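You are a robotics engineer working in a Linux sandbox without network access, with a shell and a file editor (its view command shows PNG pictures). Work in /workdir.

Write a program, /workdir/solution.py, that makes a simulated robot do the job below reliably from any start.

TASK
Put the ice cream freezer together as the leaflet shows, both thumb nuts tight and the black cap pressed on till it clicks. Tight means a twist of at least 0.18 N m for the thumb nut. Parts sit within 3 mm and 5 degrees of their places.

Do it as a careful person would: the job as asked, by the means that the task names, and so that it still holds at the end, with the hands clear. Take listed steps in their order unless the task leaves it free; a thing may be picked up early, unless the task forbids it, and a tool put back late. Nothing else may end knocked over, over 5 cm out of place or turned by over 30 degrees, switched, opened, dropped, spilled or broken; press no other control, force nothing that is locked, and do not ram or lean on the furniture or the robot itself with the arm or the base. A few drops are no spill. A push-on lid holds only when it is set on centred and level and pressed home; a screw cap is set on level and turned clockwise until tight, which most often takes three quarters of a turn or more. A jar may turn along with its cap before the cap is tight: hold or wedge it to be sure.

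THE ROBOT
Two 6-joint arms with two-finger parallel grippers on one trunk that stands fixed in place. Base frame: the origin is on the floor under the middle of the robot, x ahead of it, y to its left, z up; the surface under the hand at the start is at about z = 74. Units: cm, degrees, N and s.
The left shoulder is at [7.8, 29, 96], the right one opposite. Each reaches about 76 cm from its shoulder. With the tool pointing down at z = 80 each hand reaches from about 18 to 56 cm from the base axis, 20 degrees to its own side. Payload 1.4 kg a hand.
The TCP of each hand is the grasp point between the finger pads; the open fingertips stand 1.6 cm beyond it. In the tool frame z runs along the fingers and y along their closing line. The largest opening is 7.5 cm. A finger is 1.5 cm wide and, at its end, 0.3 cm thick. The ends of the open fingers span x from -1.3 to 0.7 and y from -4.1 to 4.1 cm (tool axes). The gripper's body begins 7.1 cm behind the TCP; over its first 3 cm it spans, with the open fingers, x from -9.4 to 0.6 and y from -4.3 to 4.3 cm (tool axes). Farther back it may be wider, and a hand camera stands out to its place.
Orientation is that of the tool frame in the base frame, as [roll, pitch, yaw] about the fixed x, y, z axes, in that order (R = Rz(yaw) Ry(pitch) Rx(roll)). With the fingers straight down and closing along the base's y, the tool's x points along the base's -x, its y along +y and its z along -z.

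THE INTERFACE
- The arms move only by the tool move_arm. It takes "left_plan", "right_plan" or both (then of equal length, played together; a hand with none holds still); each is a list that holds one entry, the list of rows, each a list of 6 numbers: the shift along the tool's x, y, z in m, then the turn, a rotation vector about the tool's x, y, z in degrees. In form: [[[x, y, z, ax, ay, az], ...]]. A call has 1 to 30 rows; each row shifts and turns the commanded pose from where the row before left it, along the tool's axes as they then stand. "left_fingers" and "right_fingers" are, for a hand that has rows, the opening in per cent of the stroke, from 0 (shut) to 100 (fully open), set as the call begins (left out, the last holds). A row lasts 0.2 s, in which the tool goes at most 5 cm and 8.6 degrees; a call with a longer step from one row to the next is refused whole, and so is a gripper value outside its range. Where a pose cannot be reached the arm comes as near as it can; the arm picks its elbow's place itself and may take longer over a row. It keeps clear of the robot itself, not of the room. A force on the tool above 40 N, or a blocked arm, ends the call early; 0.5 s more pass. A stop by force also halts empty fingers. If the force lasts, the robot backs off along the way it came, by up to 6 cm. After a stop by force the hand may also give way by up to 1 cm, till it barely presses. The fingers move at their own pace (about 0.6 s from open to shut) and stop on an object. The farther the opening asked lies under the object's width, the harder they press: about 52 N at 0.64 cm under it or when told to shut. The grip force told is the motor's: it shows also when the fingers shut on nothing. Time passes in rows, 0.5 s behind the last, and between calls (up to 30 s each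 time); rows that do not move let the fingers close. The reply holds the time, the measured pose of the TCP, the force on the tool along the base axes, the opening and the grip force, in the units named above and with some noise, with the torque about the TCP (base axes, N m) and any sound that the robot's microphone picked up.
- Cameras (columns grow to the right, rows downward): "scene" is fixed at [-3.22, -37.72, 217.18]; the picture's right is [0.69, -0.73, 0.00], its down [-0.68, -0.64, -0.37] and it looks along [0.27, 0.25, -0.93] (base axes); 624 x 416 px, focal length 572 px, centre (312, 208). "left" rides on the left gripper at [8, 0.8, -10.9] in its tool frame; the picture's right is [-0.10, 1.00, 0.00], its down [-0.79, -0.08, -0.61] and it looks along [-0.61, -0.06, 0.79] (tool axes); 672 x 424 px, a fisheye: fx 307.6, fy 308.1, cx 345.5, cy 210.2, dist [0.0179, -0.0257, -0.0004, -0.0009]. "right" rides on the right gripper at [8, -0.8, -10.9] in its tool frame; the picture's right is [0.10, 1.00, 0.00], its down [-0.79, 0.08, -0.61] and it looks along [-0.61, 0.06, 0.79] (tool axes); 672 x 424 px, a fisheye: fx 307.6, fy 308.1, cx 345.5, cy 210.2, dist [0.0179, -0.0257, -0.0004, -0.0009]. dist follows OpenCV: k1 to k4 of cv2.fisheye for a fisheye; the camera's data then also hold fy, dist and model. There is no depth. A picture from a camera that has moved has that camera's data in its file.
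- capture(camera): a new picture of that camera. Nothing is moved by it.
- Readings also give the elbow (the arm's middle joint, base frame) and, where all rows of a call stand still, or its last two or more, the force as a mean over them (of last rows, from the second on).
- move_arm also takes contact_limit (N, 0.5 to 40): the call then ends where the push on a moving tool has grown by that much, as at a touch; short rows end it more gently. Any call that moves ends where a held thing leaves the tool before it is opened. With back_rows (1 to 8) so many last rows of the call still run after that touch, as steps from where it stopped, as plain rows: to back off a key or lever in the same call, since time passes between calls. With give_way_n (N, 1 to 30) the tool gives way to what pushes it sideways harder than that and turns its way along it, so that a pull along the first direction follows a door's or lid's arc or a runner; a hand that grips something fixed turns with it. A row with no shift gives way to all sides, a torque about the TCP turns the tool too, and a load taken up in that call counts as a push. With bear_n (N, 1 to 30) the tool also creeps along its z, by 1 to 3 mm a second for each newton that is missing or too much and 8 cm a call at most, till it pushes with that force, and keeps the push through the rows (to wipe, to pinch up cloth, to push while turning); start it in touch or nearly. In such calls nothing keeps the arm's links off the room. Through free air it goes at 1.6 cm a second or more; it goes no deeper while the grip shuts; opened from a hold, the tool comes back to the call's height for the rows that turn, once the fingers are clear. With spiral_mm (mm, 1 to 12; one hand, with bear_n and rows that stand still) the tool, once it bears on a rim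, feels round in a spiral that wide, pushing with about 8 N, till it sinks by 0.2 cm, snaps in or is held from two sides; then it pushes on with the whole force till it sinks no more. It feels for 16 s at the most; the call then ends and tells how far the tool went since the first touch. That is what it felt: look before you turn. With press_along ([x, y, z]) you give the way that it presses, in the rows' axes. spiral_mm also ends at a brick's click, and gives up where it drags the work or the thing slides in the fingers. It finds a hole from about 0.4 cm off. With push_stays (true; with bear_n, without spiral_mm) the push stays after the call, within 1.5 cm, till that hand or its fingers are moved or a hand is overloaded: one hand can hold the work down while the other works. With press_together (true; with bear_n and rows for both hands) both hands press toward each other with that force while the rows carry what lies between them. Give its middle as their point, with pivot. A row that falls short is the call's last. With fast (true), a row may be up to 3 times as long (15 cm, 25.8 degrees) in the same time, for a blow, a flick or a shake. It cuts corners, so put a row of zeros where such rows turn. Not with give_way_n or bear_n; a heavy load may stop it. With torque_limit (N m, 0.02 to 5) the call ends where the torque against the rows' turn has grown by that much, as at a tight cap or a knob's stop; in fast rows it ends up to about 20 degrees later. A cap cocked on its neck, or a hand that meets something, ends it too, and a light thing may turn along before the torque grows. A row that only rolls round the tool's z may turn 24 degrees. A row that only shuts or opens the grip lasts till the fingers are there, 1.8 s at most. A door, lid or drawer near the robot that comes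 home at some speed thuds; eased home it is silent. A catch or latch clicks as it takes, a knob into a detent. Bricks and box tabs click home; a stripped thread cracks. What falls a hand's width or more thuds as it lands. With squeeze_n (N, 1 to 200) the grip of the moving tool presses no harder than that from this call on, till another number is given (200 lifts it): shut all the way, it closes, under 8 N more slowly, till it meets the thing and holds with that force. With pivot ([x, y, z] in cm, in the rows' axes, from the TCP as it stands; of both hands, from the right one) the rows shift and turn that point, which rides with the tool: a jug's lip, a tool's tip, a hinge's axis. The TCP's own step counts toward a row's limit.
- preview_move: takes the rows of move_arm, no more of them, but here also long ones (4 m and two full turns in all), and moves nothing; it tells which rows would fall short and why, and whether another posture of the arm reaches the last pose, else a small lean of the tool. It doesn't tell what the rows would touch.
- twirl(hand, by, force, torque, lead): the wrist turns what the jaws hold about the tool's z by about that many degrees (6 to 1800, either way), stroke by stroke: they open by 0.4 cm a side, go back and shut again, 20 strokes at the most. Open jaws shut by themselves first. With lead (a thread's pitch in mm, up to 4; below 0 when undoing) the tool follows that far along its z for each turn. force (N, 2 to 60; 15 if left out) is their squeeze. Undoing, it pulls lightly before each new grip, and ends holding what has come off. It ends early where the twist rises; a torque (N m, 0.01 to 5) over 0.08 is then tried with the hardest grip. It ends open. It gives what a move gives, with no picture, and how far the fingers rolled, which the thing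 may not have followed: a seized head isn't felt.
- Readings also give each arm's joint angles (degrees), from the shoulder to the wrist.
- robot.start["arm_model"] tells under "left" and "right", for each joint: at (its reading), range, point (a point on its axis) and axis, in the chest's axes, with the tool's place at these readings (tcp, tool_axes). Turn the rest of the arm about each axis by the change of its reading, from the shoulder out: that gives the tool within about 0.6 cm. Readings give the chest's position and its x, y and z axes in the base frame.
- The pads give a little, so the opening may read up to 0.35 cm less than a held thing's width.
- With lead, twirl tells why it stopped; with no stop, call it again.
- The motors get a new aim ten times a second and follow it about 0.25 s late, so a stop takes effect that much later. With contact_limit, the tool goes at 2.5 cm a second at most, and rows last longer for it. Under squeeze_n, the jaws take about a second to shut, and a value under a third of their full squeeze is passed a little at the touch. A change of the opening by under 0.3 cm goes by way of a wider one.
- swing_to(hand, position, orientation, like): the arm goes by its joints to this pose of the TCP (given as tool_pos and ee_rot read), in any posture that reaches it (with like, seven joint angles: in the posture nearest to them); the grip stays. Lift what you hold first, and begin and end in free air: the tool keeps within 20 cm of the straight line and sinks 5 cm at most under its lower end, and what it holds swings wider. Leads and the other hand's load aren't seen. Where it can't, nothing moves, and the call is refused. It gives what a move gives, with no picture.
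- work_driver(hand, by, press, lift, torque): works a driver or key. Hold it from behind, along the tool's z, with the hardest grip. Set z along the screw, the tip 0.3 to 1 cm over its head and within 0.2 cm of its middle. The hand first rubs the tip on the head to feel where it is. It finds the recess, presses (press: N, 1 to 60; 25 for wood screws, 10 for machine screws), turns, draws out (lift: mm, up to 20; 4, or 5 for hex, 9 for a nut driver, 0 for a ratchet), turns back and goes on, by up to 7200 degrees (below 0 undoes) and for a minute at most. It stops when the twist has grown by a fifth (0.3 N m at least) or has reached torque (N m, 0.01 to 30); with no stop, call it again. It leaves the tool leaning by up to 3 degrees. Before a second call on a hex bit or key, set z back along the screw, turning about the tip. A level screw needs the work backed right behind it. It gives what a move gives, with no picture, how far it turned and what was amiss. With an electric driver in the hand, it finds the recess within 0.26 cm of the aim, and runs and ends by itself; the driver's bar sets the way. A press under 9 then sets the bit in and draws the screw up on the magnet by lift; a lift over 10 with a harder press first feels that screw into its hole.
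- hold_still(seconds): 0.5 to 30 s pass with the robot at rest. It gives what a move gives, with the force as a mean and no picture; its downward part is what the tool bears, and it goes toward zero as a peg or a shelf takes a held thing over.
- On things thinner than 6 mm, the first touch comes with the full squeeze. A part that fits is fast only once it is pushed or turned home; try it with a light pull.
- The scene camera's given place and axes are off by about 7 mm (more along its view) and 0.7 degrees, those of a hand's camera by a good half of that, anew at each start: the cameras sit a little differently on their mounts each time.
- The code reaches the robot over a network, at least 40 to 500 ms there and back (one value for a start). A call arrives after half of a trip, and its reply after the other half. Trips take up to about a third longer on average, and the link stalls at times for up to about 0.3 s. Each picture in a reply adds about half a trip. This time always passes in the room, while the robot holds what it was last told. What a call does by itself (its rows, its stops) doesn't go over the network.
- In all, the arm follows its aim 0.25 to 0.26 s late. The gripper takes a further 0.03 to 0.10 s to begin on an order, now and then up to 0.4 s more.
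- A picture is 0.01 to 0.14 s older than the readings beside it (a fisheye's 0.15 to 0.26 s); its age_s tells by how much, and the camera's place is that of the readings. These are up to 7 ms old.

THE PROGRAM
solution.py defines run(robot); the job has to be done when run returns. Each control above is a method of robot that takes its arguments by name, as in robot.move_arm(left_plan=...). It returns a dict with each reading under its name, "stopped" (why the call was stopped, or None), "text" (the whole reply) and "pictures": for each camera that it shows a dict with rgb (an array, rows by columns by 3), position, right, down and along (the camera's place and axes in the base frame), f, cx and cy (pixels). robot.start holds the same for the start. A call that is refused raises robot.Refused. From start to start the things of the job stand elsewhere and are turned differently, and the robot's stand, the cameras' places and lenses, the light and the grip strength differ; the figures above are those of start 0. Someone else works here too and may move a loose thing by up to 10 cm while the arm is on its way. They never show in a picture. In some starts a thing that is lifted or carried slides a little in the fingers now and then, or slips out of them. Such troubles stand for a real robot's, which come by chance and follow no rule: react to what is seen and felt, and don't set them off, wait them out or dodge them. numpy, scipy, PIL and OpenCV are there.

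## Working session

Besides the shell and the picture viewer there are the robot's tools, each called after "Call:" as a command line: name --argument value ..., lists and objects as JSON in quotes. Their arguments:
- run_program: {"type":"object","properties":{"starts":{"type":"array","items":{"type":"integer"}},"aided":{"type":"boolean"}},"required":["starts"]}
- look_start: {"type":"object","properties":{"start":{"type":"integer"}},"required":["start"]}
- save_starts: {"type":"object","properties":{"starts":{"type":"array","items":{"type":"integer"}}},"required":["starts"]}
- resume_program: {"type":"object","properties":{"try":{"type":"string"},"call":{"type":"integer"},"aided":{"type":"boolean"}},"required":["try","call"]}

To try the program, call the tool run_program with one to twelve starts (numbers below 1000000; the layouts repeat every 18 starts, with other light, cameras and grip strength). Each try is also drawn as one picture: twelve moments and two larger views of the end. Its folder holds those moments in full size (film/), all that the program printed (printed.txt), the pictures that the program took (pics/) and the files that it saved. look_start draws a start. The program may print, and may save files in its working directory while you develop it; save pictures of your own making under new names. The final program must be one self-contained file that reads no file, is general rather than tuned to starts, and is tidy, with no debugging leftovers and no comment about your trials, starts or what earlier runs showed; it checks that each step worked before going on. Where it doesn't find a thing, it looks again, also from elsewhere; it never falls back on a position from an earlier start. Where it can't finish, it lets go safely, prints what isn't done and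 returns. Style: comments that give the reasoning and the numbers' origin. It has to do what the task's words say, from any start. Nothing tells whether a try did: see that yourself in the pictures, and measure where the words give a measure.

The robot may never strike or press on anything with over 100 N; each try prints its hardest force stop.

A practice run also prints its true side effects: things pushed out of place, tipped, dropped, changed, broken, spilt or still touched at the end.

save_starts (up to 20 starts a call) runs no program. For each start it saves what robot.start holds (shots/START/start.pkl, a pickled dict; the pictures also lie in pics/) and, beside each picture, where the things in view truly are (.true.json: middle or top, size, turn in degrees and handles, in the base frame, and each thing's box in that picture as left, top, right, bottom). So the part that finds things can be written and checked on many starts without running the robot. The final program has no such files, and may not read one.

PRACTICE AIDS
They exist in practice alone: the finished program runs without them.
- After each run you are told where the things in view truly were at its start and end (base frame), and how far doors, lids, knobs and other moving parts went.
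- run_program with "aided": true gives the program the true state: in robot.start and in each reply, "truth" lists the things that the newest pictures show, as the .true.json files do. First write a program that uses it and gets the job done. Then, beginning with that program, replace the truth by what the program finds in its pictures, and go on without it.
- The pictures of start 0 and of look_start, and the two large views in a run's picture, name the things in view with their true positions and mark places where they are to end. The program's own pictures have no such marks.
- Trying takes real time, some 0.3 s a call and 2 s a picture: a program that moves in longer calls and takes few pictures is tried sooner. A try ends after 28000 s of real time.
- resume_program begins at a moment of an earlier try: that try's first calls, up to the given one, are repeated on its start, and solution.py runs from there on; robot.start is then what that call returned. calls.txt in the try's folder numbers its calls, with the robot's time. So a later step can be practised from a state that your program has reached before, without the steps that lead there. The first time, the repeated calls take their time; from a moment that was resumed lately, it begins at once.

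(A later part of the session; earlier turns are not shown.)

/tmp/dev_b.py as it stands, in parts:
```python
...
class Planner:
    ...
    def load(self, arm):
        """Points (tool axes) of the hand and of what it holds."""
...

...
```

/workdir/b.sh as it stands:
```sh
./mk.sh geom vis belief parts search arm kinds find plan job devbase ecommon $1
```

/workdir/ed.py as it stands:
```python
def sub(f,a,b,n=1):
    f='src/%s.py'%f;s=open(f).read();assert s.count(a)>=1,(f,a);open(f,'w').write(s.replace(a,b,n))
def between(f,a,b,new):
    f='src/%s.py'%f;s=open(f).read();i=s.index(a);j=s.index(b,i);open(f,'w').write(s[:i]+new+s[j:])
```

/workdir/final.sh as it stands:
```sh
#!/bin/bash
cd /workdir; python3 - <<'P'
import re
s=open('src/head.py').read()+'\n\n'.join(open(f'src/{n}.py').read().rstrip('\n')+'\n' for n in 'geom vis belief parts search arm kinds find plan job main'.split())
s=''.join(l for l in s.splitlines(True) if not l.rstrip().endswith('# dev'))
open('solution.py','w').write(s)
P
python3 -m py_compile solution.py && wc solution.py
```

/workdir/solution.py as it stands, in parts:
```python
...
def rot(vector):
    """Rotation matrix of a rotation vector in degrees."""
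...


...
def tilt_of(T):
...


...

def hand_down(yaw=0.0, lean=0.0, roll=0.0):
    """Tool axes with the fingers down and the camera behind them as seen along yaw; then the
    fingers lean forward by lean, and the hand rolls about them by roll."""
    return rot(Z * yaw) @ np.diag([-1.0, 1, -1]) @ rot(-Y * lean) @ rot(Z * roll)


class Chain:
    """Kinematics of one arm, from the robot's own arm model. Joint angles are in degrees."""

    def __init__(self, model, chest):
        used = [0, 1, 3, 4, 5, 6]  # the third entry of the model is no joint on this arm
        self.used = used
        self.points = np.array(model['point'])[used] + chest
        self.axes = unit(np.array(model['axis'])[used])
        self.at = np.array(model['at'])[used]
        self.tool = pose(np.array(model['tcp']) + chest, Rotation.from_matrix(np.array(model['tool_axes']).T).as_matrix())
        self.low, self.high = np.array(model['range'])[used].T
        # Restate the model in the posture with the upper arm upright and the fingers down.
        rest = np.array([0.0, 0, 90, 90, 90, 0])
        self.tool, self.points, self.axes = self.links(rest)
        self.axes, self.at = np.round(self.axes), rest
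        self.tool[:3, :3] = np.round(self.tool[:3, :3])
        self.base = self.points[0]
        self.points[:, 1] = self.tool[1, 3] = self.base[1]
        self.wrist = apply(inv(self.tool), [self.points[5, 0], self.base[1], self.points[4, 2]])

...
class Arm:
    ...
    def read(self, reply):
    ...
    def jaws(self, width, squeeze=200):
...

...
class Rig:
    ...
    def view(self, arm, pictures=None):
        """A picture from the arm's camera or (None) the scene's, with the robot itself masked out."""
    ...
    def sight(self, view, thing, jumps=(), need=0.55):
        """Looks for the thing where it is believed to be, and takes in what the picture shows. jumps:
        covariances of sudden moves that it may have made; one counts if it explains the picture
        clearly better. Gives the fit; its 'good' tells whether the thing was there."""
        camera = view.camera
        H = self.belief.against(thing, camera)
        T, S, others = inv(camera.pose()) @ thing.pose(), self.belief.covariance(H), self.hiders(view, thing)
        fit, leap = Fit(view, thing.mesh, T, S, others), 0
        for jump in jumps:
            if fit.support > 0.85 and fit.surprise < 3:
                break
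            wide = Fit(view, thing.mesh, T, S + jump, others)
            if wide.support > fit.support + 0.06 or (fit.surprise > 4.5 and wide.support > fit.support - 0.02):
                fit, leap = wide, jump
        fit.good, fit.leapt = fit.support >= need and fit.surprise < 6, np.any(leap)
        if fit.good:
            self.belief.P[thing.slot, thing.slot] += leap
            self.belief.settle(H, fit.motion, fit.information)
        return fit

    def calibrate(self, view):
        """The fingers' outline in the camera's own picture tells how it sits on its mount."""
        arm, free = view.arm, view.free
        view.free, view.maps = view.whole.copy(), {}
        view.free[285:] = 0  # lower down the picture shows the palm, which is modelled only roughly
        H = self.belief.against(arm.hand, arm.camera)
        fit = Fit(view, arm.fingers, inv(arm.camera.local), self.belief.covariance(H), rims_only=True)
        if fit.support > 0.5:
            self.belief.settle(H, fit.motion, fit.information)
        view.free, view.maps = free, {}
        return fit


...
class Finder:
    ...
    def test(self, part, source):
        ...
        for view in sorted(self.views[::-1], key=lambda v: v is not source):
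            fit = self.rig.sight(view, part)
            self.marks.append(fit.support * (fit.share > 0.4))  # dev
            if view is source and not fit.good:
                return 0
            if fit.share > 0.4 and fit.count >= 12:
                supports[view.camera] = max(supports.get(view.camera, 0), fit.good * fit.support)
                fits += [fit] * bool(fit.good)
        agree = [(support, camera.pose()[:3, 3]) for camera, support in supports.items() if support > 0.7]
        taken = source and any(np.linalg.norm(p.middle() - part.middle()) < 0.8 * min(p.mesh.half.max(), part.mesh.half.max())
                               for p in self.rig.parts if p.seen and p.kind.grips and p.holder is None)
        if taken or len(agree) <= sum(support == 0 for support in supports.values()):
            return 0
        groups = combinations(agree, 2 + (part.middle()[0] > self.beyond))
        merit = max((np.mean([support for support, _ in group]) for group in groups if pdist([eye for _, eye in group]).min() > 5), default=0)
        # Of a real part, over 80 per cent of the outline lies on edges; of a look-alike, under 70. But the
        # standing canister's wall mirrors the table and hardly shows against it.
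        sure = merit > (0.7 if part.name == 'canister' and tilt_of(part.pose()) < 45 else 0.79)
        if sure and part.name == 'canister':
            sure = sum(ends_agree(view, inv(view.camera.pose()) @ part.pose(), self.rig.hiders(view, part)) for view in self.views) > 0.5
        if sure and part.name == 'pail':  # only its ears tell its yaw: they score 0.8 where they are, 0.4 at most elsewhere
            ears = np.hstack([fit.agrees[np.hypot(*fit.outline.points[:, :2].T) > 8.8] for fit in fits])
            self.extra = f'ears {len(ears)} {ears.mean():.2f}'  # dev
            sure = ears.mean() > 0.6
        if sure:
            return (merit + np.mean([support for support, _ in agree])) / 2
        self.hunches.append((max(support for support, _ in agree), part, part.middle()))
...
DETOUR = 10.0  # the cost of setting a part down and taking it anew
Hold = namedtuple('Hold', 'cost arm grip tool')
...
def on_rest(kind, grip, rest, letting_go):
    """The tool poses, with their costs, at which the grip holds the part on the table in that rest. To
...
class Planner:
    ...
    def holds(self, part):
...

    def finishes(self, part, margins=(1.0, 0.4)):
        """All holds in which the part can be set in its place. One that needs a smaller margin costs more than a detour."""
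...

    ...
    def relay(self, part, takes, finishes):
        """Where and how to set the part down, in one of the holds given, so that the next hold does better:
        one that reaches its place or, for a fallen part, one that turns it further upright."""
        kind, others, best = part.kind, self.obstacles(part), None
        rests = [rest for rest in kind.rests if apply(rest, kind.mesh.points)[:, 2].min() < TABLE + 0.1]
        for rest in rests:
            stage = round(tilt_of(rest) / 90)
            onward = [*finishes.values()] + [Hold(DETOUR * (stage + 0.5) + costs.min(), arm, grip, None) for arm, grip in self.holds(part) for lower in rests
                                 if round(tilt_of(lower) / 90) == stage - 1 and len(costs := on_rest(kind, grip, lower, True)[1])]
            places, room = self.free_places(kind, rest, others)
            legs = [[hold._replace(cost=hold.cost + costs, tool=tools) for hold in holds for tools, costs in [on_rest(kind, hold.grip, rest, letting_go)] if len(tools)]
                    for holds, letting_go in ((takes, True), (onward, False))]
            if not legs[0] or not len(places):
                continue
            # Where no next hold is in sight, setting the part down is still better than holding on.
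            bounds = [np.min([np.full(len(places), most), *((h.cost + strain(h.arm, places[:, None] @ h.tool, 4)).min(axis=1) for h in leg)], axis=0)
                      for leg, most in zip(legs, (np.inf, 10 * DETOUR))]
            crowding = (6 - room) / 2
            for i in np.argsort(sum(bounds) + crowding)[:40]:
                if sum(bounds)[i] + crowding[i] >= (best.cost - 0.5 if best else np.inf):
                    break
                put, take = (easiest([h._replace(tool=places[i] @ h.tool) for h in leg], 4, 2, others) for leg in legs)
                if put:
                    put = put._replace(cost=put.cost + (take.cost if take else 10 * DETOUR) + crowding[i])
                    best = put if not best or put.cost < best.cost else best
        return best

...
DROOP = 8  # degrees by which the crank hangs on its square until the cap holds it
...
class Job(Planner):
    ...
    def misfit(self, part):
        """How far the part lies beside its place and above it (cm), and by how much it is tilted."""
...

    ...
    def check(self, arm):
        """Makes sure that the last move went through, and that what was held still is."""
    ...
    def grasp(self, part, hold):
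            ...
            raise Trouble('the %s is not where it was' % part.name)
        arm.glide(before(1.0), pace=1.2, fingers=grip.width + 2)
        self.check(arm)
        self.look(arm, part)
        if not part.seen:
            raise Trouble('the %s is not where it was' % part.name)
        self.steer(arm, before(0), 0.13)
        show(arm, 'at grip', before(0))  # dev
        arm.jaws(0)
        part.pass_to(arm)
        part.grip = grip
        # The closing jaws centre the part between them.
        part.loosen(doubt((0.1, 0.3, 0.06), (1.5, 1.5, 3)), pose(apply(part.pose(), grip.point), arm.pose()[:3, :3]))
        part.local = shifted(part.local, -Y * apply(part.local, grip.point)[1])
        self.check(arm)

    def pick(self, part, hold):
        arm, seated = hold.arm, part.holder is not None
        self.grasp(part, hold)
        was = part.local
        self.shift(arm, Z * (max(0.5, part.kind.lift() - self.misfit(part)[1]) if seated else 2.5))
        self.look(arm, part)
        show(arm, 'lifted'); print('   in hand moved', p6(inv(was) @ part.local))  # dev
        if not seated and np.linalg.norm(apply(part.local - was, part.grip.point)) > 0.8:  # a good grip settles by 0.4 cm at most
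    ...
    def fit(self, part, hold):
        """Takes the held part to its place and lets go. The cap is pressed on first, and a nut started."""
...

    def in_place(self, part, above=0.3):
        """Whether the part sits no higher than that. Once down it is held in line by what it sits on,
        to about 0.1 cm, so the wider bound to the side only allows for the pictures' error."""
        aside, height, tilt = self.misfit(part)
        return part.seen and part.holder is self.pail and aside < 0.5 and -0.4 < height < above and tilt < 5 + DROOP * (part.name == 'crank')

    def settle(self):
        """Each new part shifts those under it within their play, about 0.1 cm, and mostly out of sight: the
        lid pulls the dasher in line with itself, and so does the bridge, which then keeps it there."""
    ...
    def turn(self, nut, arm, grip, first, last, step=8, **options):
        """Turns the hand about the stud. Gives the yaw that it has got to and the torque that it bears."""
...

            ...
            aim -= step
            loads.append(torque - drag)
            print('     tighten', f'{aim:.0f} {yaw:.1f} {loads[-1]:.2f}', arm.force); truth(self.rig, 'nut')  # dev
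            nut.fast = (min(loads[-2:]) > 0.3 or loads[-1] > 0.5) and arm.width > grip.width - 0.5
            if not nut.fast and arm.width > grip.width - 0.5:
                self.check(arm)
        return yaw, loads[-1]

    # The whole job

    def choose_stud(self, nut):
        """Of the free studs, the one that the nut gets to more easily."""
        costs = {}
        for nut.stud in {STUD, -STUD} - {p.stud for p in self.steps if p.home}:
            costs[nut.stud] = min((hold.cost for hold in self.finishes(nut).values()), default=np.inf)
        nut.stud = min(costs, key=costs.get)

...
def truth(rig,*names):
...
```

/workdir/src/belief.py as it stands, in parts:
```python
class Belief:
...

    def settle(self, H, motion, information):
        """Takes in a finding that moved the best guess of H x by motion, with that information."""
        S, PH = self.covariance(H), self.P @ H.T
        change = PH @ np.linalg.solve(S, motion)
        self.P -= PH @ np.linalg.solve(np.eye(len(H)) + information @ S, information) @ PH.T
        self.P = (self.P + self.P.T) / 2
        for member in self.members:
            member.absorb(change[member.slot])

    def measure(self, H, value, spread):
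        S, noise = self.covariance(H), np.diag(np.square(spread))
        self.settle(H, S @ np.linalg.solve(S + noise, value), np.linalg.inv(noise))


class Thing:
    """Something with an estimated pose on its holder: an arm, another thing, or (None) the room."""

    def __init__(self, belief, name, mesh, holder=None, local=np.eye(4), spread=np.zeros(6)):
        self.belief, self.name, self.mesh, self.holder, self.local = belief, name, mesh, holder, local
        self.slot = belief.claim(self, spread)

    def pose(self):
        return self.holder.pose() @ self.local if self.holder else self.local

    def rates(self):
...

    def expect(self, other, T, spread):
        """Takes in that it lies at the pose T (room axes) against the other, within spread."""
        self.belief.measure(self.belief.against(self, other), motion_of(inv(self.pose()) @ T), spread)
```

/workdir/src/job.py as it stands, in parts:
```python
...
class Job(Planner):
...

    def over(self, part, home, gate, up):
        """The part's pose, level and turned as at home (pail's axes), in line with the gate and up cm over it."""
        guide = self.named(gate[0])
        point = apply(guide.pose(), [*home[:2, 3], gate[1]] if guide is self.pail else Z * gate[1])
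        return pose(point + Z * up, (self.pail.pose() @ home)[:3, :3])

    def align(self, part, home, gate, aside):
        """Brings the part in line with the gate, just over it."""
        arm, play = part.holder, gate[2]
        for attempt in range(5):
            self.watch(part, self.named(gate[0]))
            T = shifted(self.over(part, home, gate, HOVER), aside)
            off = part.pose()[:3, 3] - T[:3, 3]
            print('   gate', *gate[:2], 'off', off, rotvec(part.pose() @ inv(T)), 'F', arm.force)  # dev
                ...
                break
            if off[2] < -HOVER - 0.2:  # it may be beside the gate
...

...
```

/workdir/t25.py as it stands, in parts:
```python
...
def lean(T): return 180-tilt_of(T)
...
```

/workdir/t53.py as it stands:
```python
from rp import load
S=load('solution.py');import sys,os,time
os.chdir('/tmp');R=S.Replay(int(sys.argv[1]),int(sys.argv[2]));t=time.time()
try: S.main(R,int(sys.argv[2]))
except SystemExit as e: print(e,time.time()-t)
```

View /tmp/m.png

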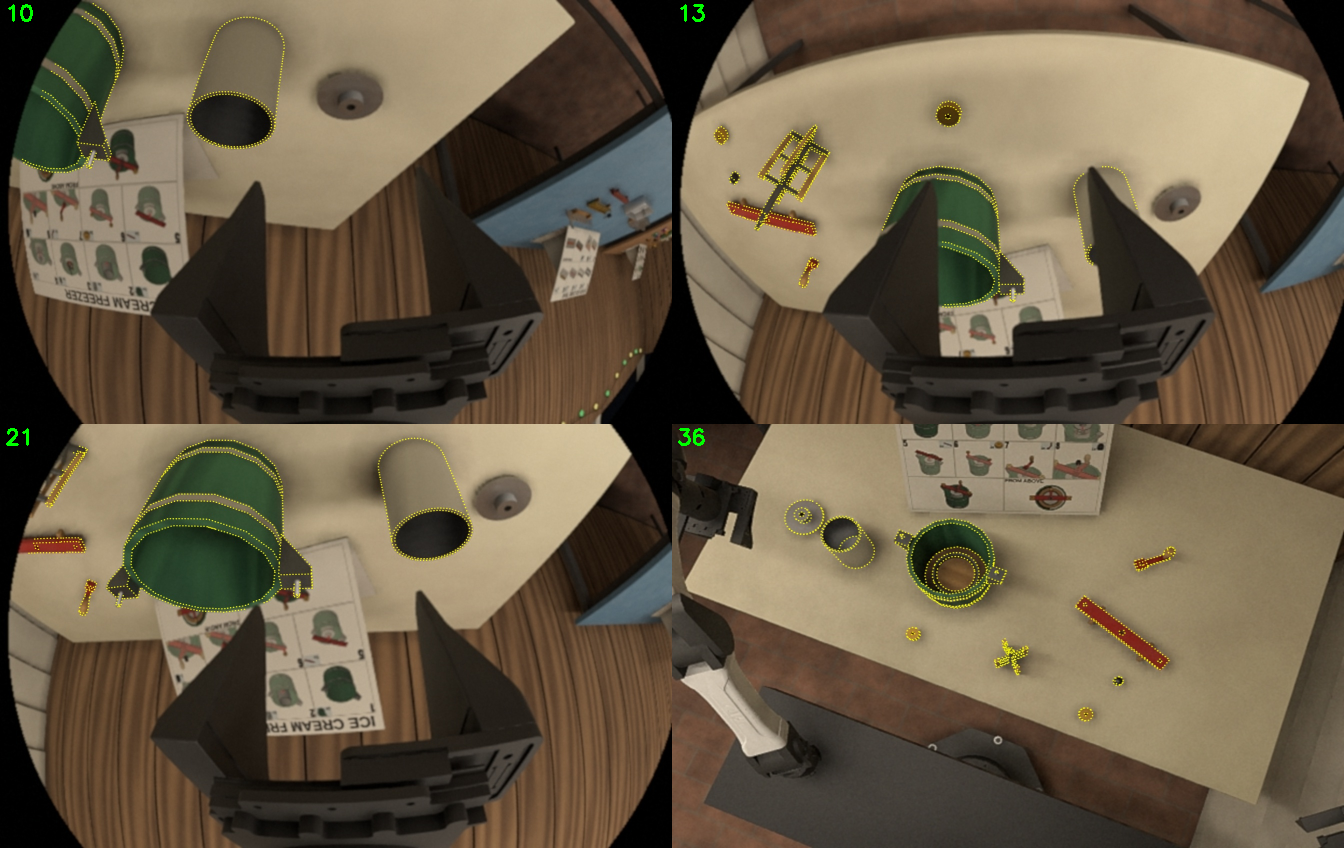

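```bash
cd /workdir && grep -a -A1 "released crank" runs/03[5-8]*/dbg.txt runs/029*/dbg.txt | cut -c1-175 | grep -v '^--'; grep -a "truth" runs/038_start27/dbg.txt | tail -2; python3 - <<'E'
import pickle
L=pickle.load(open('/workdir/runs/038_start27/log.pkl','rb'))
for n,k,r in L[::-1]:
    if isinstance(r,dict) and r.get('truth'):
        print([t for t in r['truth'] if t['name']=='crank']);break
E
```

```text
runs/035_start22/dbg.txt:   released crank [0.05 0.27 7.99] True False
runs/035_start22/dbg.txt-      truth crank [42.1, 12.9, 91.5] 175.0 8 [88.5, 94.5]
runs/035_start28/dbg.txt:   released crank [0.13 0.08 6.89] True False
runs/035_start28/dbg.txt-      truth crank [44.1, 11.8, 91.5] -88.0 8 [88.5, 94.5]
runs/035_start31/dbg.txt:   released crank [0.07 0.19 7.66] True False
runs/035_start31/dbg.txt-      truth crank [59.0, 5.6, 91.5] -15.0 8 [88.5, 94.5]
runs/036_start12/dbg.txt:   released crank [0.02 0.16 7.73] True False
runs/036_start12/dbg.txt-      truth crank [44.0, 7.7, 91.5] -177.0 8 [88.5, 94.5]
runs/036_start19/dbg.txt:   released crank [ 0.47 -0.06  0.16] True False
runs/036_start19/dbg.txt-      truth crank [44.0, 14.9, 91.5] 170.0 8 [88.5, 94.6]
runs/036_start20/dbg.txt:   released crank [0.15 0.03 1.17] True False
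runs/036_start20/dbg.txt-      truth crank [47.8, 17.2, 91.7] 28.0 1 [89.1, 94.3]
runs/036_start21/dbg.txt:   released crank [0.22 0.25 8.03] True False
runs/036_start21/dbg.txt-      truth crank [47.0, 0.9, 91.5] -4.0 8 [88.5, 94.6]
runs/036_start23/dbg.txt:   released crank [0.16 0.13 6.95] True False
runs/036_start23/dbg.txt-      truth crank [37.5, 24.0, 91.5] -78.0 8 [88.5, 94.6]
runs/037_start14/dbg.txt:   released crank [0.12 0.14 7.48] True False
runs/037_start14/dbg.txt-      truth crank [56.7, 20.3, 91.5] -2.0 8 [88.5, 94.5]
runs/037_start24/dbg.txt:   released crank [0.15 0.2  7.52] True False
runs/037_start24/dbg.txt-      truth crank [43.8, 18.0, 91.5] 3.0 8 [88.5, 94.5]
runs/037_start25/dbg.txt:   released crank [0.1  0.19 7.17] True False
runs/037_start25/dbg.txt-      truth crank [44.5, -0.7, 91.5] -88.0 8 [88.5, 94.5]
runs/037_start30/dbg.txt:   released crank [0.12 0.17 7.5 ] True False
runs/037_start30/dbg.txt-      truth crank [44.2, 7.7, 91.5] -178.0 7 [88.5, 94.5]
runs/038_start27/dbg.txt:   released crank [0.14 0.34 7.58] True False
runs/038_start27/dbg.txt-      truth crank [39.5, 25.3, 91.5] 88.0 8 [88.5, 94.6]
runs/038_start27/dbg.txt:   released crank [0.03 0.15 7.46] True False
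runs/038_start27/dbg.txt-      truth crank [39.1, 19.0, 91.5] -93.0 8 [88.5, 94.5]
runs/038_start32/dbg.txt:   released crank [0.04 0.19 7.73] True False
runs/038_start32/dbg.txt-      truth crank [54.2, 18.8, 91.5] -1.0 8 [88.5, 94.5]
runs/038_start34/dbg.txt:   released crank [0.03 0.23 7.6 ] True False
runs/038_start34/dbg.txt-      truth crank [34.8, 18.6, 91.5] 172.0 8 [88.5, 94.5]
runs/038_start35/dbg.txt:   released crank [0.06 0.18 7.39] True False
runs/038_start35/dbg.txt-      truth crank [49.8, 2.3, 91.5] 0.0 8 [88.5, 94.5]
runs/038_start36/dbg.txt:   released crank [0.18 0.3  8.83] True False
runs/038_start36/dbg.txt-      truth crank [45.3, 8.7, 91.5] -110.0 8 [88.5, 94.6]
runs/038_start36/dbg.txt:   released crank [0.1  0.16 7.53] True False
runs/038_start36/dbg.txt-      truth crank [47.4, 14.6, 91.5] 70.0 8 [88.5, 94.5]
runs/038_start37/dbg.txt:   released crank [ 0.18 -0.02  2.94] True False
runs/038_start37/dbg.txt-      truth crank [44.5, 15.1, 91.5] 169.0 8 [88.5, 94.6]
runs/029_start10/dbg.txt:   released crank [0.1  0.03 6.64] True False
runs/029_start10/dbg.txt-      truth crank [44.1, 11.8, 91.5] -88.0 8 [88.5, 94.5]
runs/029_start12/dbg.txt:   released crank [0.04 0.15 7.48] True False
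runs/029_start12/dbg.txt-      truth crank [44.0, 7.6, 91.5] -176.0 7 [88.5, 94.5]
runs/029_start16/dbg.txt:   released crank [0.19 0.26 7.9 ] True False
runs/029_start16/dbg.txt-      truth crank [34.9, 18.5, 91.5] 172.0 8 [88.5, 94.6]
runs/029_start17/dbg.txt:   released crank [0.01 0.21 7.89] True False
runs/029_start17/dbg.txt-      truth crank [49.7, 2.3, 91.5] -1.0 8 [88.5, 94.5]
runs/029_start26/dbg.txt:   released crank [0.04 0.2  5.9 ] True False
runs/029_start26/dbg.txt-      truth crank [55.8, 21.3, 91.5] 48.0 8 [88.5, 94.5]
runs/029_start29/dbg.txt:   released crank [0.14 0.1  6.6 ] True False
runs/029_start29/dbg.txt-      truth crank [47.3, 21.0, 91.5] -13.0 8 [88.5, 94.5]
      truth crank cap [39.3, 22.2, 91.4] -26.0 1 [90.5, 92.3]
      truth crank cap [39.3, 22.2, 91.4] -26.0 0 [90.5, 92.3]
[{'name': 'crank', 'centre': [39.2, 19.2, 91.6], 'size': [8.0, 2.2, 5.0], 'yaw': -93.0, 'tilt': 3, 'foot_top_z': [89.0, 94.3]}]
```

```bash
cd /workdir && cat > t67.py <<'E'
import pickle,glob,sys,numpy as np
for d in sorted(sum([glob.glob(f'runs/{r}_start*') for r in sys.argv[1:]],[])):
    L=pickle.load(open(d+'/log.pkl','rb'));last={}
    for i,(n,k,r) in enumerate(L):
        if isinstance(r,dict):
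            t=r.get('truth') or []
            for x in t:
                if x['name']!='thumb nut' or x['centre'][2]>85: last[x['name']]=(i,x)
    P=np.array(last['freezer pail'][1]['centre'])
    print(d[5:],len(L),' | '.join(f"{nm.split()[-1]} @{i} t{x.get('tilt',0)} z{x['foot_top_z'][0]} r{np.linalg.norm(np.array(x['centre'])[:2]-P[:2]):.1f}" for nm,(i,x) in last.items() if nm.split()[-1] in('crank','cap','bridge','lid')))
E
python3 t67.py 029 035 036 037 038
```

```text
029_start10 519 lid @518 t0 z85.8 r0.1 | bridge @518 t0 z88.3 r0.0 | crank @518 t3 z88.9 r3.1 | cap @518 t1 z90.5 r0.0
029_start12 563 lid @562 t0 z85.8 r0.1 | bridge @562 t0 z88.3 r0.1 | crank @562 t7 z88.5 r3.2 | cap @562 t0 z74.0 r44.0
029_start16 497 lid @496 t0 z85.8 r0.2 | bridge @496 t0 z88.3 r0.1 | crank @496 t3 z89.0 r2.8 | cap @496 t0 z90.5 r0.2
029_start17 487 lid @486 t0 z85.8 r0.1 | bridge @486 t0 z88.3 r0.1 | crank @486 t3 z89.0 r3.1 | cap @486 t0 z90.5 r0.1
029_start26 591 lid @590 t0 z85.8 r0.1 | bridge @590 t0 z88.3 r0.1 | crank @590 t3 z89.0 r3.2 | cap @590 t0 z90.5 r0.1
029_start29 475 lid @474 t0 z85.8 r0.2 | bridge @474 t0 z88.3 r0.1 | crank @474 t3 z89.0 r3.2 | cap @474 t0 z90.5 r0.1
035_start12 367 lid @366 t0 z74.0 r36.1 | bridge @366 t0 z75.2 r33.4 | crank @366 t0 z74.0 r15.7 | cap @366 t0 z74.0 r37.7
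035_start14 664 lid @663 t0 z85.8 r0.1 | bridge @663 t0 z88.3 r0.0 | crank @663 t83 z4.2 r39.4 | cap @663 t0 z74.0 r41.7
035_start19 557 lid @556 t0 z85.8 r0.2 | bridge @556 t9 z86.6 r0.1 | crank @556 t0 z74.0 r29.7 | cap @556 t0 z74.0 r28.4
035_start22 510 lid @509 t0 z85.8 r0.1 | bridge @509 t0 z88.3 r0.1 | crank @509 t3 z89.0 r3.0 | cap @509 t0 z90.5 r0.0
035_start28 517 lid @516 t0 z85.8 r0.2 | bridge @516 t0 z88.3 r0.1 | crank @516 t3 z88.9 r3.2 | cap @516 t0 z90.5 r0.2
035_start31 610 lid @609 t0 z85.8 r0.1 | bridge @609 t0 z88.3 r0.0 | crank @609 t3 z89.0 r3.0 | cap @609 t0 z90.5 r0.1
036_start12 552 lid @551 t0 z85.8 r0.1 | bridge @551 t0 z88.3 r0.1 | crank @551 t3 z88.9 r3.0 | cap @551 t1 z90.5 r0.1
036_start14 465 lid @464 t0 z85.8 r0.2 | bridge @464 t90 z87.0 r3.4 | crank @464 t0 z74.0 r42.8 | cap @464 t0 z74.0 r41.7
036_start19 548 lid @547 t0 z85.8 r0.2 | bridge @547 t0 z88.3 r0.1 | crank @547 t3 z89.0 r3.0 | cap @547 t0 z90.5 r0.1
036_start20 604 lid @603 t0 z85.8 r0.1 | bridge @603 t0 z88.3 r0.0 | crank @603 t1 z89.1 r3.0 | cap @603 t0 z90.5 r0.1
036_start21 478 lid @477 t0 z85.8 r0.1 | bridge @477 t0 z88.3 r0.1 | crank @477 t3 z89.0 r3.0 | cap @477 t0 z90.5 r0.1
036_start23 500 lid @499 t0 z85.8 r0.0 | bridge @499 t0 z88.3 r0.1 | crank @499 t3 z88.9 r3.0 | cap @499 t0 z90.5 r0.0
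037_start14 622 lid @621 t0 z85.8 r0.1 | bridge @621 t0 z88.3 r0.1 | crank @621 t3 z89.0 r3.2 | cap @621 t0 z90.5 r0.2
037_start24 516 lid @515 t0 z85.8 r0.1 | bridge @515 t0 z88.3 r0.0 | crank @515 t3 z89.0 r2.9 | cap @515 t0 z90.5 r0.1
037_start25 570 lid @569 t0 z85.8 r0.1 | bridge @569 t0 z88.3 r0.0 | crank @569 t3 z88.9 r3.1 | cap @569 t0 z90.5 r0.1
037_start27 57 lid @56 t0 z74.0 r38.5 | bridge @56 t0 z75.2 r36.7 | crank @56 t0 z74.0 r27.4 | cap @56 t0 z74.0 r25.5
037_start30 475 lid @474 t0 z85.8 r0.0 | bridge @474 t0 z88.3 r0.1 | crank @474 t2 z89.0 r3.0 | cap @474 t0 z90.5 r0.0
037_start32 422 lid @421 t0 z85.8 r0.1 | bridge @421 t0 z74.0 r26.0 | crank @421 t0 z74.0 r42.8 | cap @421 t0 z74.0 r41.8
038_start27 547 lid @546 t0 z85.8 r0.1 | bridge @546 t0 z88.3 r0.1 | crank @546 t3 z89.0 r3.0 | cap @546 t0 z90.5 r0.1
038_start32 579 lid @578 t0 z85.8 r0.1 | bridge @578 t0 z88.3 r0.1 | crank @578 t3 z89.0 r3.1 | cap @578 t0 z90.5 r0.1
038_start34 469 lid @468 t0 z85.8 r0.1 | bridge @468 t0 z88.3 r0.1 | crank @468 t3 z89.0 r2.9 | cap @468 t0 z90.5 r0.1
038_start35 500 lid @499 t0 z85.8 r0.2 | bridge @499 t0 z88.3 r0.1 | crank @499 t3 z89.0 r3.1 | cap @499 t0 z90.5 r0.1
038_start36 575 lid @574 t0 z85.8 r0.1 | bridge @574 t0 z88.3 r0.1 | crank @574 t3 z88.9 r3.1 | cap @574 t0 z90.5 r0.1
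038_start37 521 lid @520 t0 z85.8 r0.2 | bridge @520 t0 z88.3 r0.1 | crank @520 t3 z89.0 r2.9 | cap @520 t0 z90.5 r0.2
```

```bash
cd /workdir && cat > t68.py <<'E'
import pickle,glob,sys,numpy as np
for d in sorted(sum([glob.glob(f'runs/{r}_start*') for r in sys.argv[1:]],[])):
    L=pickle.load(open(d+'/log.pkl','rb'));out=[];cr=None;da=None
    for i,(n,k,r) in enumerate(L):
        if isinstance(r,dict):
            t={x['name']:x for x in r.get('truth') or []}
            if 'dasher' in t: da=(i,t['dasher']['yaw'])
            if 'crank' in t and t['crank']['foot_top_z'][0]>88 and t['crank']['foot_top_z'][0]<89.3:
                cr=(i,t['crank']['yaw'])
                if 'dasher' in t: out.append((i,(t['crank']['yaw']-t['dasher']['yaw']+45)%90-45))
    print(d[5:],'crank',cr,'dasher',da,out[:1],out[-1:])
E
python3 t68.py 029 035 036 037 038
```

```text
029_start10 crank (518, -87.0) dasher (518, -88.0) [(487, 0.0)] [(518, 1.0)]
029_start12 crank (562, -176.0) dasher (562, -86.0) [(500, -1.0)] [(562, 0.0)]
029_start16 crank (496, 172.0) dasher (496, 82.0) [(462, -1.0)] [(496, 0.0)]
029_start17 crank (486, -1.0) dasher (486, 89.0) [(452, 1.0)] [(486, 0.0)]
029_start26 crank (590, 49.0) dasher (590, 48.0) [(554, -3.0)] [(590, 1.0)]
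029_start29 crank (474, -12.0) dasher (466, -103.0) [(442, 1.0)] [(466, 0.0)]
035_start12 crank None dasher (366, -132.0) [] []
035_start14 crank None dasher (663, 88.0) [] []
035_start19 crank None dasher (556, 77.0) [] []
035_start22 crank (509, 175.0) dasher (509, 175.0) [(478, -1.0)] [(509, 0.0)]
035_start28 crank (516, -87.0) dasher (516, -88.0) [(486, 0.0)] [(516, 1.0)]
035_start31 crank (609, -15.0) dasher (609, 165.0) [(580, 0.0)] [(609, 0.0)]
036_start12 crank (551, -176.0) dasher (543, -177.0) [(503, 0.0)] [(543, 1.0)]
036_start14 crank None dasher (464, 87.0) [] []
036_start19 crank (547, 170.0) dasher (547, 80.0) [(512, 1.0)] [(547, 0.0)]
036_start20 crank (603, 28.0) dasher (603, -151.0) [(571, -2.0)] [(603, -1.0)]
036_start21 crank (477, -4.0) dasher (477, -94.0) [(440, 0.0)] [(477, 0.0)]
036_start23 crank (499, -78.0) dasher (499, -78.0) [(468, 1.0)] [(499, 0.0)]
037_start14 crank (621, -2.0) dasher (621, 88.0) [(586, 0.0)] [(621, 0.0)]
037_start24 crank (515, 3.0) dasher (515, 93.0) [(476, 1.0)] [(515, 0.0)]
037_start25 crank (569, -86.0) dasher (569, -178.0) [(534, 0.0)] [(569, 2.0)]
037_start27 crank None dasher (56, -100.0) [] []
037_start30 crank (474, -178.0) dasher (474, -178.0) [(444, 2.0)] [(474, 0.0)]
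037_start32 crank None dasher (421, 89.0) [] []
038_start27 crank (546, -93.0) dasher (546, 177.0) [(485, 1.0)] [(546, 0.0)]
038_start32 crank (578, -1.0) dasher (578, 89.0) [(549, 1.0)] [(578, 0.0)]
038_start34 crank (468, 172.0) dasher (468, 82.0) [(435, 0.0)] [(468, 0.0)]
038_start35 crank (499, 1.0) dasher (499, 90.0) [(467, 0.0)] [(499, 1.0)]
038_start36 crank (574, 70.0) dasher (574, -110.0) [(512, 1.0)] [(574, 0.0)]
038_start37 crank (520, 169.0) dasher (520, 79.0) [(486, 0.0)] [(520, 0.0)]
```

```bash
cd /workdir && cat > /tmp/e2.py <<'E'
from ed import *
# finder: dull tin
sub('find','''        agree = [(support, camera.pose()[:3, 3]) for camera, support in supports.items() if support > 0.7]
''','''        # Of a real part, over 80 per cent of the outline lies on edges; of a look-alike, under 70. But standing
        # tin shows less: the canister's wall mirrors the table, and the lid's knob has the tone of its plate.
        least, need = (0.65, 0.7) if part.kind.paint == 'tin' and tilt_of(part.pose()) < 45 else (0.7, 0.79)
        agree = [(support, camera.pose()[:3, 3]) for camera, support in supports.items() if support > least]
''')
between('find','''        # Of a real part, over 80 per cent of the outline lies on edges; of a look-alike, under 70. But the
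''',"        if sure and part.name == 'canister':",'''        sure = merit > need
''')
# crank's seat
between('job','    def in_place(self','    def settle(self','''    def in_place(self, part, above=0.3):
        """Whether the part sits no higher than that. Once down it is held in line by what it sits on, to about
        0.1 cm, so the wider bound to the side only allows for the pictures' error. The drooping crank gets
        0.3 cm more: caught on top of its square it would lie 1.2 cm high."""
        (aside, height, tilt), droops = self.misfit(part), part.name == 'crank'
        return part.seen and part.holder is self.pail and aside < 0.5 + 0.3 * droops and -0.4 < height < above + 0.3 * droops and tilt < 5 + DROOP * droops

''')
between('job','''        arm.jaws(0)
        aim, loads = yaw, [0]''','    # The whole job','''        arm.jaws(0)
        aim, loads, thinnest = yaw, [0], grip.width - 0.5
        while aim > low and not nut.fast and arm.width > thinnest and (len(loads) < 5 or max(loads[-2:]) > 0.1):
            step = 4 if loads[-1] > 0.1 else 8
            yaw, torque = self.turn(nut, arm, grip, aim, aim - step, 2, free=False, rest=3)
            aim -= step
            loads.append(torque - drag)
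            print('     tighten', f'{aim:.0f} {yaw:.1f} {loads[-1]:.2f}', arm.force); truth(self.rig, 'nut')  # dev
            if arm.width > thinnest:  # else the fingers have slipped off
                nut.fast = min(loads[-2:]) > 0.3 or loads[-1] > 0.5
                if not nut.fast:
                    self.check(arm)
        return yaw, loads[-1]

''')
between('plan','''            onward = [*finishes.values()]''','''            places, room = self.free_places''','''            rightings = [Hold(DETOUR * (stage + 0.5) + costs.min(), arm, grip, None) for lower in rests if round(tilt_of(lower) / 90) == stage - 1
                         for arm, grip in self.holds(part) if len(costs := on_rest(kind, grip, lower, True)[1])]
''')
sub('plan','((takes, True), (onward, False))','((takes, True), ([*finishes.values(), *rightings], False))')
between('belief','''
    def measure(self''','''

class Thing''','')
s=open('src/belief.py').read();i=s.index('\n    def expect(');open('src/belief.py','w').write(s[:i])
between('geom','def hand_down(','class Chain','''def hand_down(yaw, lean):
    """Tool axes with the fingers down and the camera behind them as seen along yaw; then the fingers lean forward by lean."""
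    return rot(Z * yaw) @ np.diag([-1.0, 1, -1]) @ rot(-Y * lean)


''')
sub('geom','''        used = [0, 1, 3, 4, 5, 6]  # the third entry of the model is no joint on this arm
        self.used = used
''','''        self.used = used = [0, 1, 3, 4, 5, 6]  # the third entry of the model is no joint on this arm
''')
sub('arm','''        fit.good, fit.leapt = fit.support >= need and fit.surprise < 6, np.any(leap)
''','''        fit.good = fit.support >= need and fit.surprise < 6
        fit.leapt = np.any(leap)  # dev
''')
sub('arm','''        view.free, view.maps = free, {}
        return fit''','''        view.free, view.maps = free, {}''')
E
grep -n "hand_down(\|\.measure\|\.expect\|calibrate(" src/{geom,vis,belief,parts,search,arm,kinds,find,plan,job,main}.py; PYTHONPATH=. python3 /tmp/e2.py && ./final.sh && python3 - <<'E'
import ast,builtins,re
src=open('/workdir/solution.py').read();t=ast.parse(src)
names=[n.id for n in ast.walk(t) if isinstance(n,ast.Name) and isinstance(n.ctx,ast.Load)]+[n.attr for n in ast.walk(t) if isinstance(n,ast.Attribute) and isinstance(n.ctx,ast.Load)]
U=set(names)
for n in ast.walk(t):
    if isinstance(n,(ast.FunctionDef,ast.ClassDef)) and n.name not in U and not n.name.startswith('__'): print('unused def',n.name)
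    if isinstance(n,(ast.Import,ast.ImportFrom)):
        for a in n.names:
            if (a.asname or a.name) not in U: print('unused import',a.name)
    if isinstance(n,ast.Attribute) and isinstance(n.ctx,ast.Store) and n.attr not in U: print('unused attr',n.attr)
    if isinstance(n,ast.Name) and isinstance(n.ctx,ast.Store) and n.id not in U and n.id!='_': print('unused name',n.id,n.lineno)
for f in ast.walk(t):
    if isinstance(f,ast.FunctionDef):
        L={n.id for n in ast.walk(f) if isinstance(n,ast.Name) and isinstance(n.ctx,ast.Load)}
        St={n.id for n in ast.walk(f) if isinstance(n,ast.Name) and isinstance(n.ctx,ast.Store)}|{a.arg for a in f.args.args}
        if St-L-{'_','self'}: print('unused in',f.name,St-L-{'_','self'})
D={n.id for n in ast.walk(t) if isinstance(n,ast.Name) and isinstance(n.ctx,ast.Store)}|{n.name for n in ast.walk(t) if isinstance(n,(ast.FunctionDef,ast.ClassDef,ast.ExceptHandler))}|{n.arg for n in ast.walk(t) if isinstance(n,ast.arg)}|{(a.asname or a.name) for n in ast.walk(t) if isinstance(n,(ast.Import,ast.ImportFrom)) for a in n.names}|set(dir(builtins))
print('undefined',{n.id for n in ast.walk(t) if isinstance(n,ast.Name)}-D)
print('longest',sorted(map(len,src.splitlines()))[-12:], sum(len(l)>140 for l in src.splitlines()))
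print([l for l in src.splitlines() if 'print(' in l])
E
```

```text
src/geom.py:83:def hand_down(yaw=0.0, lean=0.0, roll=0.0):
src/belief.py:90:        self.belief.measure(self.belief.against(self, other), motion_of(inv(self.pose()) @ T), spread)
src/arm.py:236:    def calibrate(self, view):
src/kinds.py:12:        R = rot(heading(yaw) * cant) @ hand_down(yaw, lean)
src/plan.py:296:                R = hand_down(outward(arm, point) + yaw, lean)
src/job.py:22:            rig.calibrate(rig.view(arm, pictures))
  2082  14855 112234 solution.py
unused in over {'part'}
undefined set()
longest [153, 153, 154, 154, 155, 155, 156, 157, 157, 160, 165, 168] 29
['            print(trouble)', "    print('Not done: ' + ', '.join(missing) if missing else 'The freezer is put together.')"]
```

```bash
cd /workdir && sed -i 's/def over(self, part, home, gate, up)/def over(self, home, gate, up)/; s/self.over(part, home/self.over(home/' src/job.py && sed -i "s/\"\"\"The part's pose, level and turned as at home/\"\"\"A part's pose, level and turned as at home/" src/job.py && ./b.sh m1 && cp solution.py old/dev039.py && (python3 dry.py 0.3 '[1,14,5]' & timeout 500 python3 t53.py 38 35 > /tmp/r.txt 2>&1; wait); tail -5 /tmp/r.txt | cut -c1-200
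```

```text
1 L1 OK   17s ['moved nut(38,-6)', 'moved crank(52,-16)'] ['MAKE WAY [-3.46', 'SET DOWN crank'] {}
14 L14 OK   21s ['moved dasher(48,7)', 'moved cap(44,-29)'] ['SET DOWN bridge', 'SET DOWN crank', 'SET DOWN cap'] {}
5 L5 OK   14s ['moved lid(59,47)', 'moved bridge(52,-14)', 'moved nut(31,0)', 'moved crank(33,-13)'] [] {}
  see 498 right pail 353:0.91/0.8, bridge 232:0.91/0.5, cap 40:0.91/2.2J
   released cap [ 0.18 -0.11  1.61] True True
      truth crank cap [46.6, 2.2, 91.4] -170.0 0 [90.5, 92.3]
=== state cap7 at call 498
DONE [('canister', True), ('dasher', True), ('lid', True), ('bridge', True), ('nut', np.True_), ('nut', np.True_), ('crank', True), ('cap', True)]
```

Call:
run_program --starts '[38,39,40,41,42,43]' --aided true

```text
start 38: the program ran to its end; ended at 1015 s after 518 calls; force stops 0; side effects: none; picture: runs/039_start38/film.png
truly, at the start (base frame, cm): freezer pail middle [45.0, 15.7, 81.9], turned 29.0 degrees; cream canister middle [48.0, 35.3, 79.6], turned -105.0 degrees; dasher middle [34.2, 34.9, 81.9], turned -85.0 degrees; canister lid middle [45.0, 51.9, 75.2], turned -102.0 degrees; bridge middle [50.8, -18.1, 75.7], turned -92.0 degrees; crank middle [59.0, -6.1, 76.5], turned 59.0 degrees; thumb nut middle [43.0, -13.9, 74.7], turned 65.0 degrees; thumb nut middle [35.9, -1.3, 74.7], turned -130.0 degrees; crank cap middle [43.7, -20.4, 74.9], turned -126.0 degrees; bridge rest middle [50.8, -18.1, 74.6], turned -92.0 degrees
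truly, at the end (base frame, cm): freezer pail middle [45.0, 15.7, 81.9], turned 28.0 degrees; cream canister middle [45.0, 15.7, 80.8], turned -143.0 degrees; canister lid middle [45.1, 15.7, 87.0], turned -162.0 degrees; bridge middle [45.1, 15.7, 88.8], turned -152.0 degrees; crank middle [47.8, 17.0, 91.7], turned 28.0 degrees; thumb nut middle [53.7, 20.4, 89.8], turned 31.0 degrees; thumb nut middle [36.3, 11.0, 89.8], turned 144.0 degrees; crank cap middle [45.2, 15.7, 91.4], turned -94.0 degrees

start 39: the program ran to its end; ended at 1103 s after 481 calls; force stops 0; side effects: none; picture: runs/039_start39/film.png
truly, at the start (base frame, cm): freezer pail middle [43.9, 1.1, 81.9], turned -94.0 degrees; cream canister middle [56.1, 28.6, 79.6], turned -137.0 degrees; dasher middle [23.8, 7.9, 81.9], turned -62.0 degrees; canister lid middle [38.4, 35.2, 75.2], turned -92.0 degrees; bridge middle [35.6, -30.2, 75.7], turned -111.0 degrees; crank middle [24.2, -8.9, 76.5], turned -97.0 degrees; thumb nut middle [54.6, -28.7, 74.7], turned -109.0 degrees; thumb nut middle [30.9, -7.7, 74.7], turned 133.0 degrees; crank cap middle [23.5, -24.9, 74.9], turned -177.0 degrees; bridge rest middle [35.6, -30.2, 74.6], turned -111.0 degrees
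truly, at the end (base frame, cm): freezer pail middle [43.9, 1.0, 81.9], turned -94.0 degrees; cream canister middle [43.8, 0.9, 80.8], turned -154.0 degrees; canister lid middle [43.9, 1.0, 87.0], turned -140.0 degrees; bridge middle [43.8, 1.1, 88.8], turned -94.0 degrees; crank middle [46.9, 0.8, 91.6], turned -5.0 degrees; thumb nut middle [43.2, -8.8, 89.8], turned -59.0 degrees; thumb nut middle [44.6, 10.9, 89.8], turned 58.0 degrees; crank cap middle [43.9, 1.0, 91.4], turned -132.0 degrees; bridge rest middle [35.6, -30.2, 74.6], turned -111.0 degrees

start 40: the program ran to its end; ended at 1030 s after 539 calls; force stops 0; side effects: none; picture: runs/039_start40/film.png
truly, at the start (base frame, cm): freezer pail middle [45.2, 12.6, 81.9], turned -96.0 degrees; cream canister middle [62.2, 25.8, 79.6], turned 9.0 degrees; dasher middle [37.3, 48.8, 81.9], turned -97.0 degrees; canister lid middle [54.0, 43.6, 75.2], turned -137.0 degrees; bridge middle [49.1, -19.8, 75.7], turned -71.0 degrees; crank middle [62.0, -4.2, 76.5], turned 85.0 degrees; thumb nut middle [63.9, 6.7, 74.7], turned -72.0 degrees; thumb nut middle [31.7, 12.3, 74.7], turned 76.0 degrees; crank cap middle [51.3, -5.5, 74.9], turned -44.0 degrees; bridge rest middle [49.1, -19.8, 74.6], turned -71.0 degrees
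truly, at the end (base frame, cm): freezer pail middle [42.7, 10.9, 81.9], turned -96.0 degrees; cream canister middle [42.8, 10.9, 80.8], turned 9.0 degrees; dasher middle [42.9, 10.9, 83.5], turned 175.0 degrees; canister lid middle [42.8, 10.9, 87.0], turned -179.0 degrees; bridge middle [42.8, 10.9, 88.8], turned 85.0 degrees; crank middle [39.9, 11.2, 91.7], turned 174.0 degrees; thumb nut middle [41.7, 1.1, 89.8], turned -101.0 degrees; thumb nut middle [43.7, 20.8, 89.8], turned 53.0 degrees

start 41: the program ran to its end; ended at 999 s after 508 calls; force stops 0; side effects: none; picture: runs/039_start41/film.png
truly, at the start (base frame, cm): freezer pail middle [36.7, 27.0, 81.9], turned -168.0 degrees; cream canister middle [31.2, 49.9, 79.6], turned -49.0 degrees; dasher middle [59.1, 29.8, 81.9], turned -83.0 degrees; canister lid middle [60.4, 50.5, 75.2], turned -71.0 degrees; bridge middle [56.1, -7.3, 75.7], turned -66.0 degrees; crank middle [35.7, -19.4, 76.5], turned -166.0 degrees; thumb nut middle [35.4, 1.6, 74.7], turned -174.0 degrees; thumb nut middle [34.6, 6.9, 74.7], turned 133.0 degrees; crank cap middle [50.8, 11.3, 74.9], turned -147.0 degrees; bridge rest middle [56.1, -7.3, 74.6], turned -66.0 degrees
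truly, at the end (base frame, cm): freezer pail middle [36.7, 27.0, 81.9], turned -168.0 degrees; cream canister middle [36.7, 27.1, 80.8], turned -79.0 degrees; canister lid middle [36.8, 27.0, 87.0], turned -92.0 degrees; bridge middle [36.8, 27.0, 88.8], turned 12.0 degrees; crank middle [37.4, 24.1, 91.7], turned -78.0 degrees; thumb nut middle [46.4, 29.0, 89.8], turned 134.0 degrees; thumb nut middle [27.0, 25.0, 89.8], turned 43.0 degrees; crank cap middle [36.8, 27.0, 91.4], turned -131.0 degrees

start 42: the program ran to its end; ended at 899 s after 472 calls; force stops 0; side effects: none; picture: runs/039_start42/film.png
truly, at the start (base frame, cm): freezer pail middle [40.7, 18.0, 81.9], turned -86.0 degrees; cream canister middle [45.6, 38.3, 79.6], turned -39.0 degrees; dasher middle [57.1, 16.8, 81.9], turned 116.0 degrees; canister lid middle [29.3, 43.4, 75.2], turned 89.0 degrees; bridge middle [54.7, -17.1, 75.7], turned -91.0 degrees; crank middle [33.3, 0.8, 76.5], turned -3.0 degrees; thumb nut middle [36.8, -7.8, 74.7], turned 104.0 degrees; thumb nut middle [24.8, -25.8, 74.7], turned -34.0 degrees; crank cap middle [27.3, 13.6, 74.9], turned 55.0 degrees; bridge rest middle [54.7, -17.1, 74.6], turned -91.0 degrees
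truly, at the end (base frame, cm): freezer pail middle [40.7, 18.0, 81.9], turned -86.0 degrees; cream canister middle [40.6, 17.9, 80.8], turned -69.0 degrees; canister lid middle [40.7, 18.0, 87.0], turned 40.0 degrees; bridge middle [40.7, 18.0, 88.8], turned -86.0 degrees; crank middle [43.7, 18.1, 91.7], turned 4.0 degrees; thumb nut middle [41.3, 8.1, 89.8], turned 7.0 degrees; thumb nut middle [40.0, 27.8, 89.8], turned 1.0 degrees; crank cap middle [40.7, 17.9, 91.4], turned 176.0 degrees

start 43: the program ran to its end; ended at 1028 s after 559 calls; force stops 0; side effects: none; picture: runs/039_start43/film.png
truly, at the start (base frame, cm): freezer pail middle [44.2, 2.5, 81.9], turned 3.0 degrees; cream canister middle [63.6, 7.0, 79.6], turned 114.0 degrees; dasher middle [48.7, 24.8, 81.9], turned -115.0 degrees; canister lid middle [48.8, 40.5, 75.2], turned 118.0 degrees; bridge middle [62.6, -23.2, 75.7], turned -90.0 degrees; crank middle [38.1, -21.8, 76.5], turned -51.0 degrees; thumb nut middle [54.9, -11.3, 74.7], turned -150.0 degrees; thumb nut middle [53.9, -39.8, 74.7], turned -168.0 degrees; crank cap middle [51.7, -17.2, 74.9], turned 0.0 degrees; bridge rest middle [62.6, -23.2, 74.6], turned -90.0 degrees
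truly, at the end (base frame, cm): freezer pail middle [44.2, 2.6, 81.9], turned 1.0 degrees; cream canister middle [44.3, 2.6, 80.8], turned 102.0 degrees; dasher middle [44.1, 2.6, 83.5], turned -179.0 degrees; canister lid middle [44.2, 2.6, 87.0], turned 69.0 degrees; bridge middle [44.1, 2.6, 88.8], turned 1.0 degrees; crank middle [47.1, 2.6, 91.7], turned 0.0 degrees; thumb nut middle [34.3, 2.5, 89.8], turned -86.0 degrees; thumb nut middle [54.1, 2.8, 89.8], turned -152.0 degrees; crank cap middle [44.1, 2.6, 91.4], turned 30.0 degrees
```

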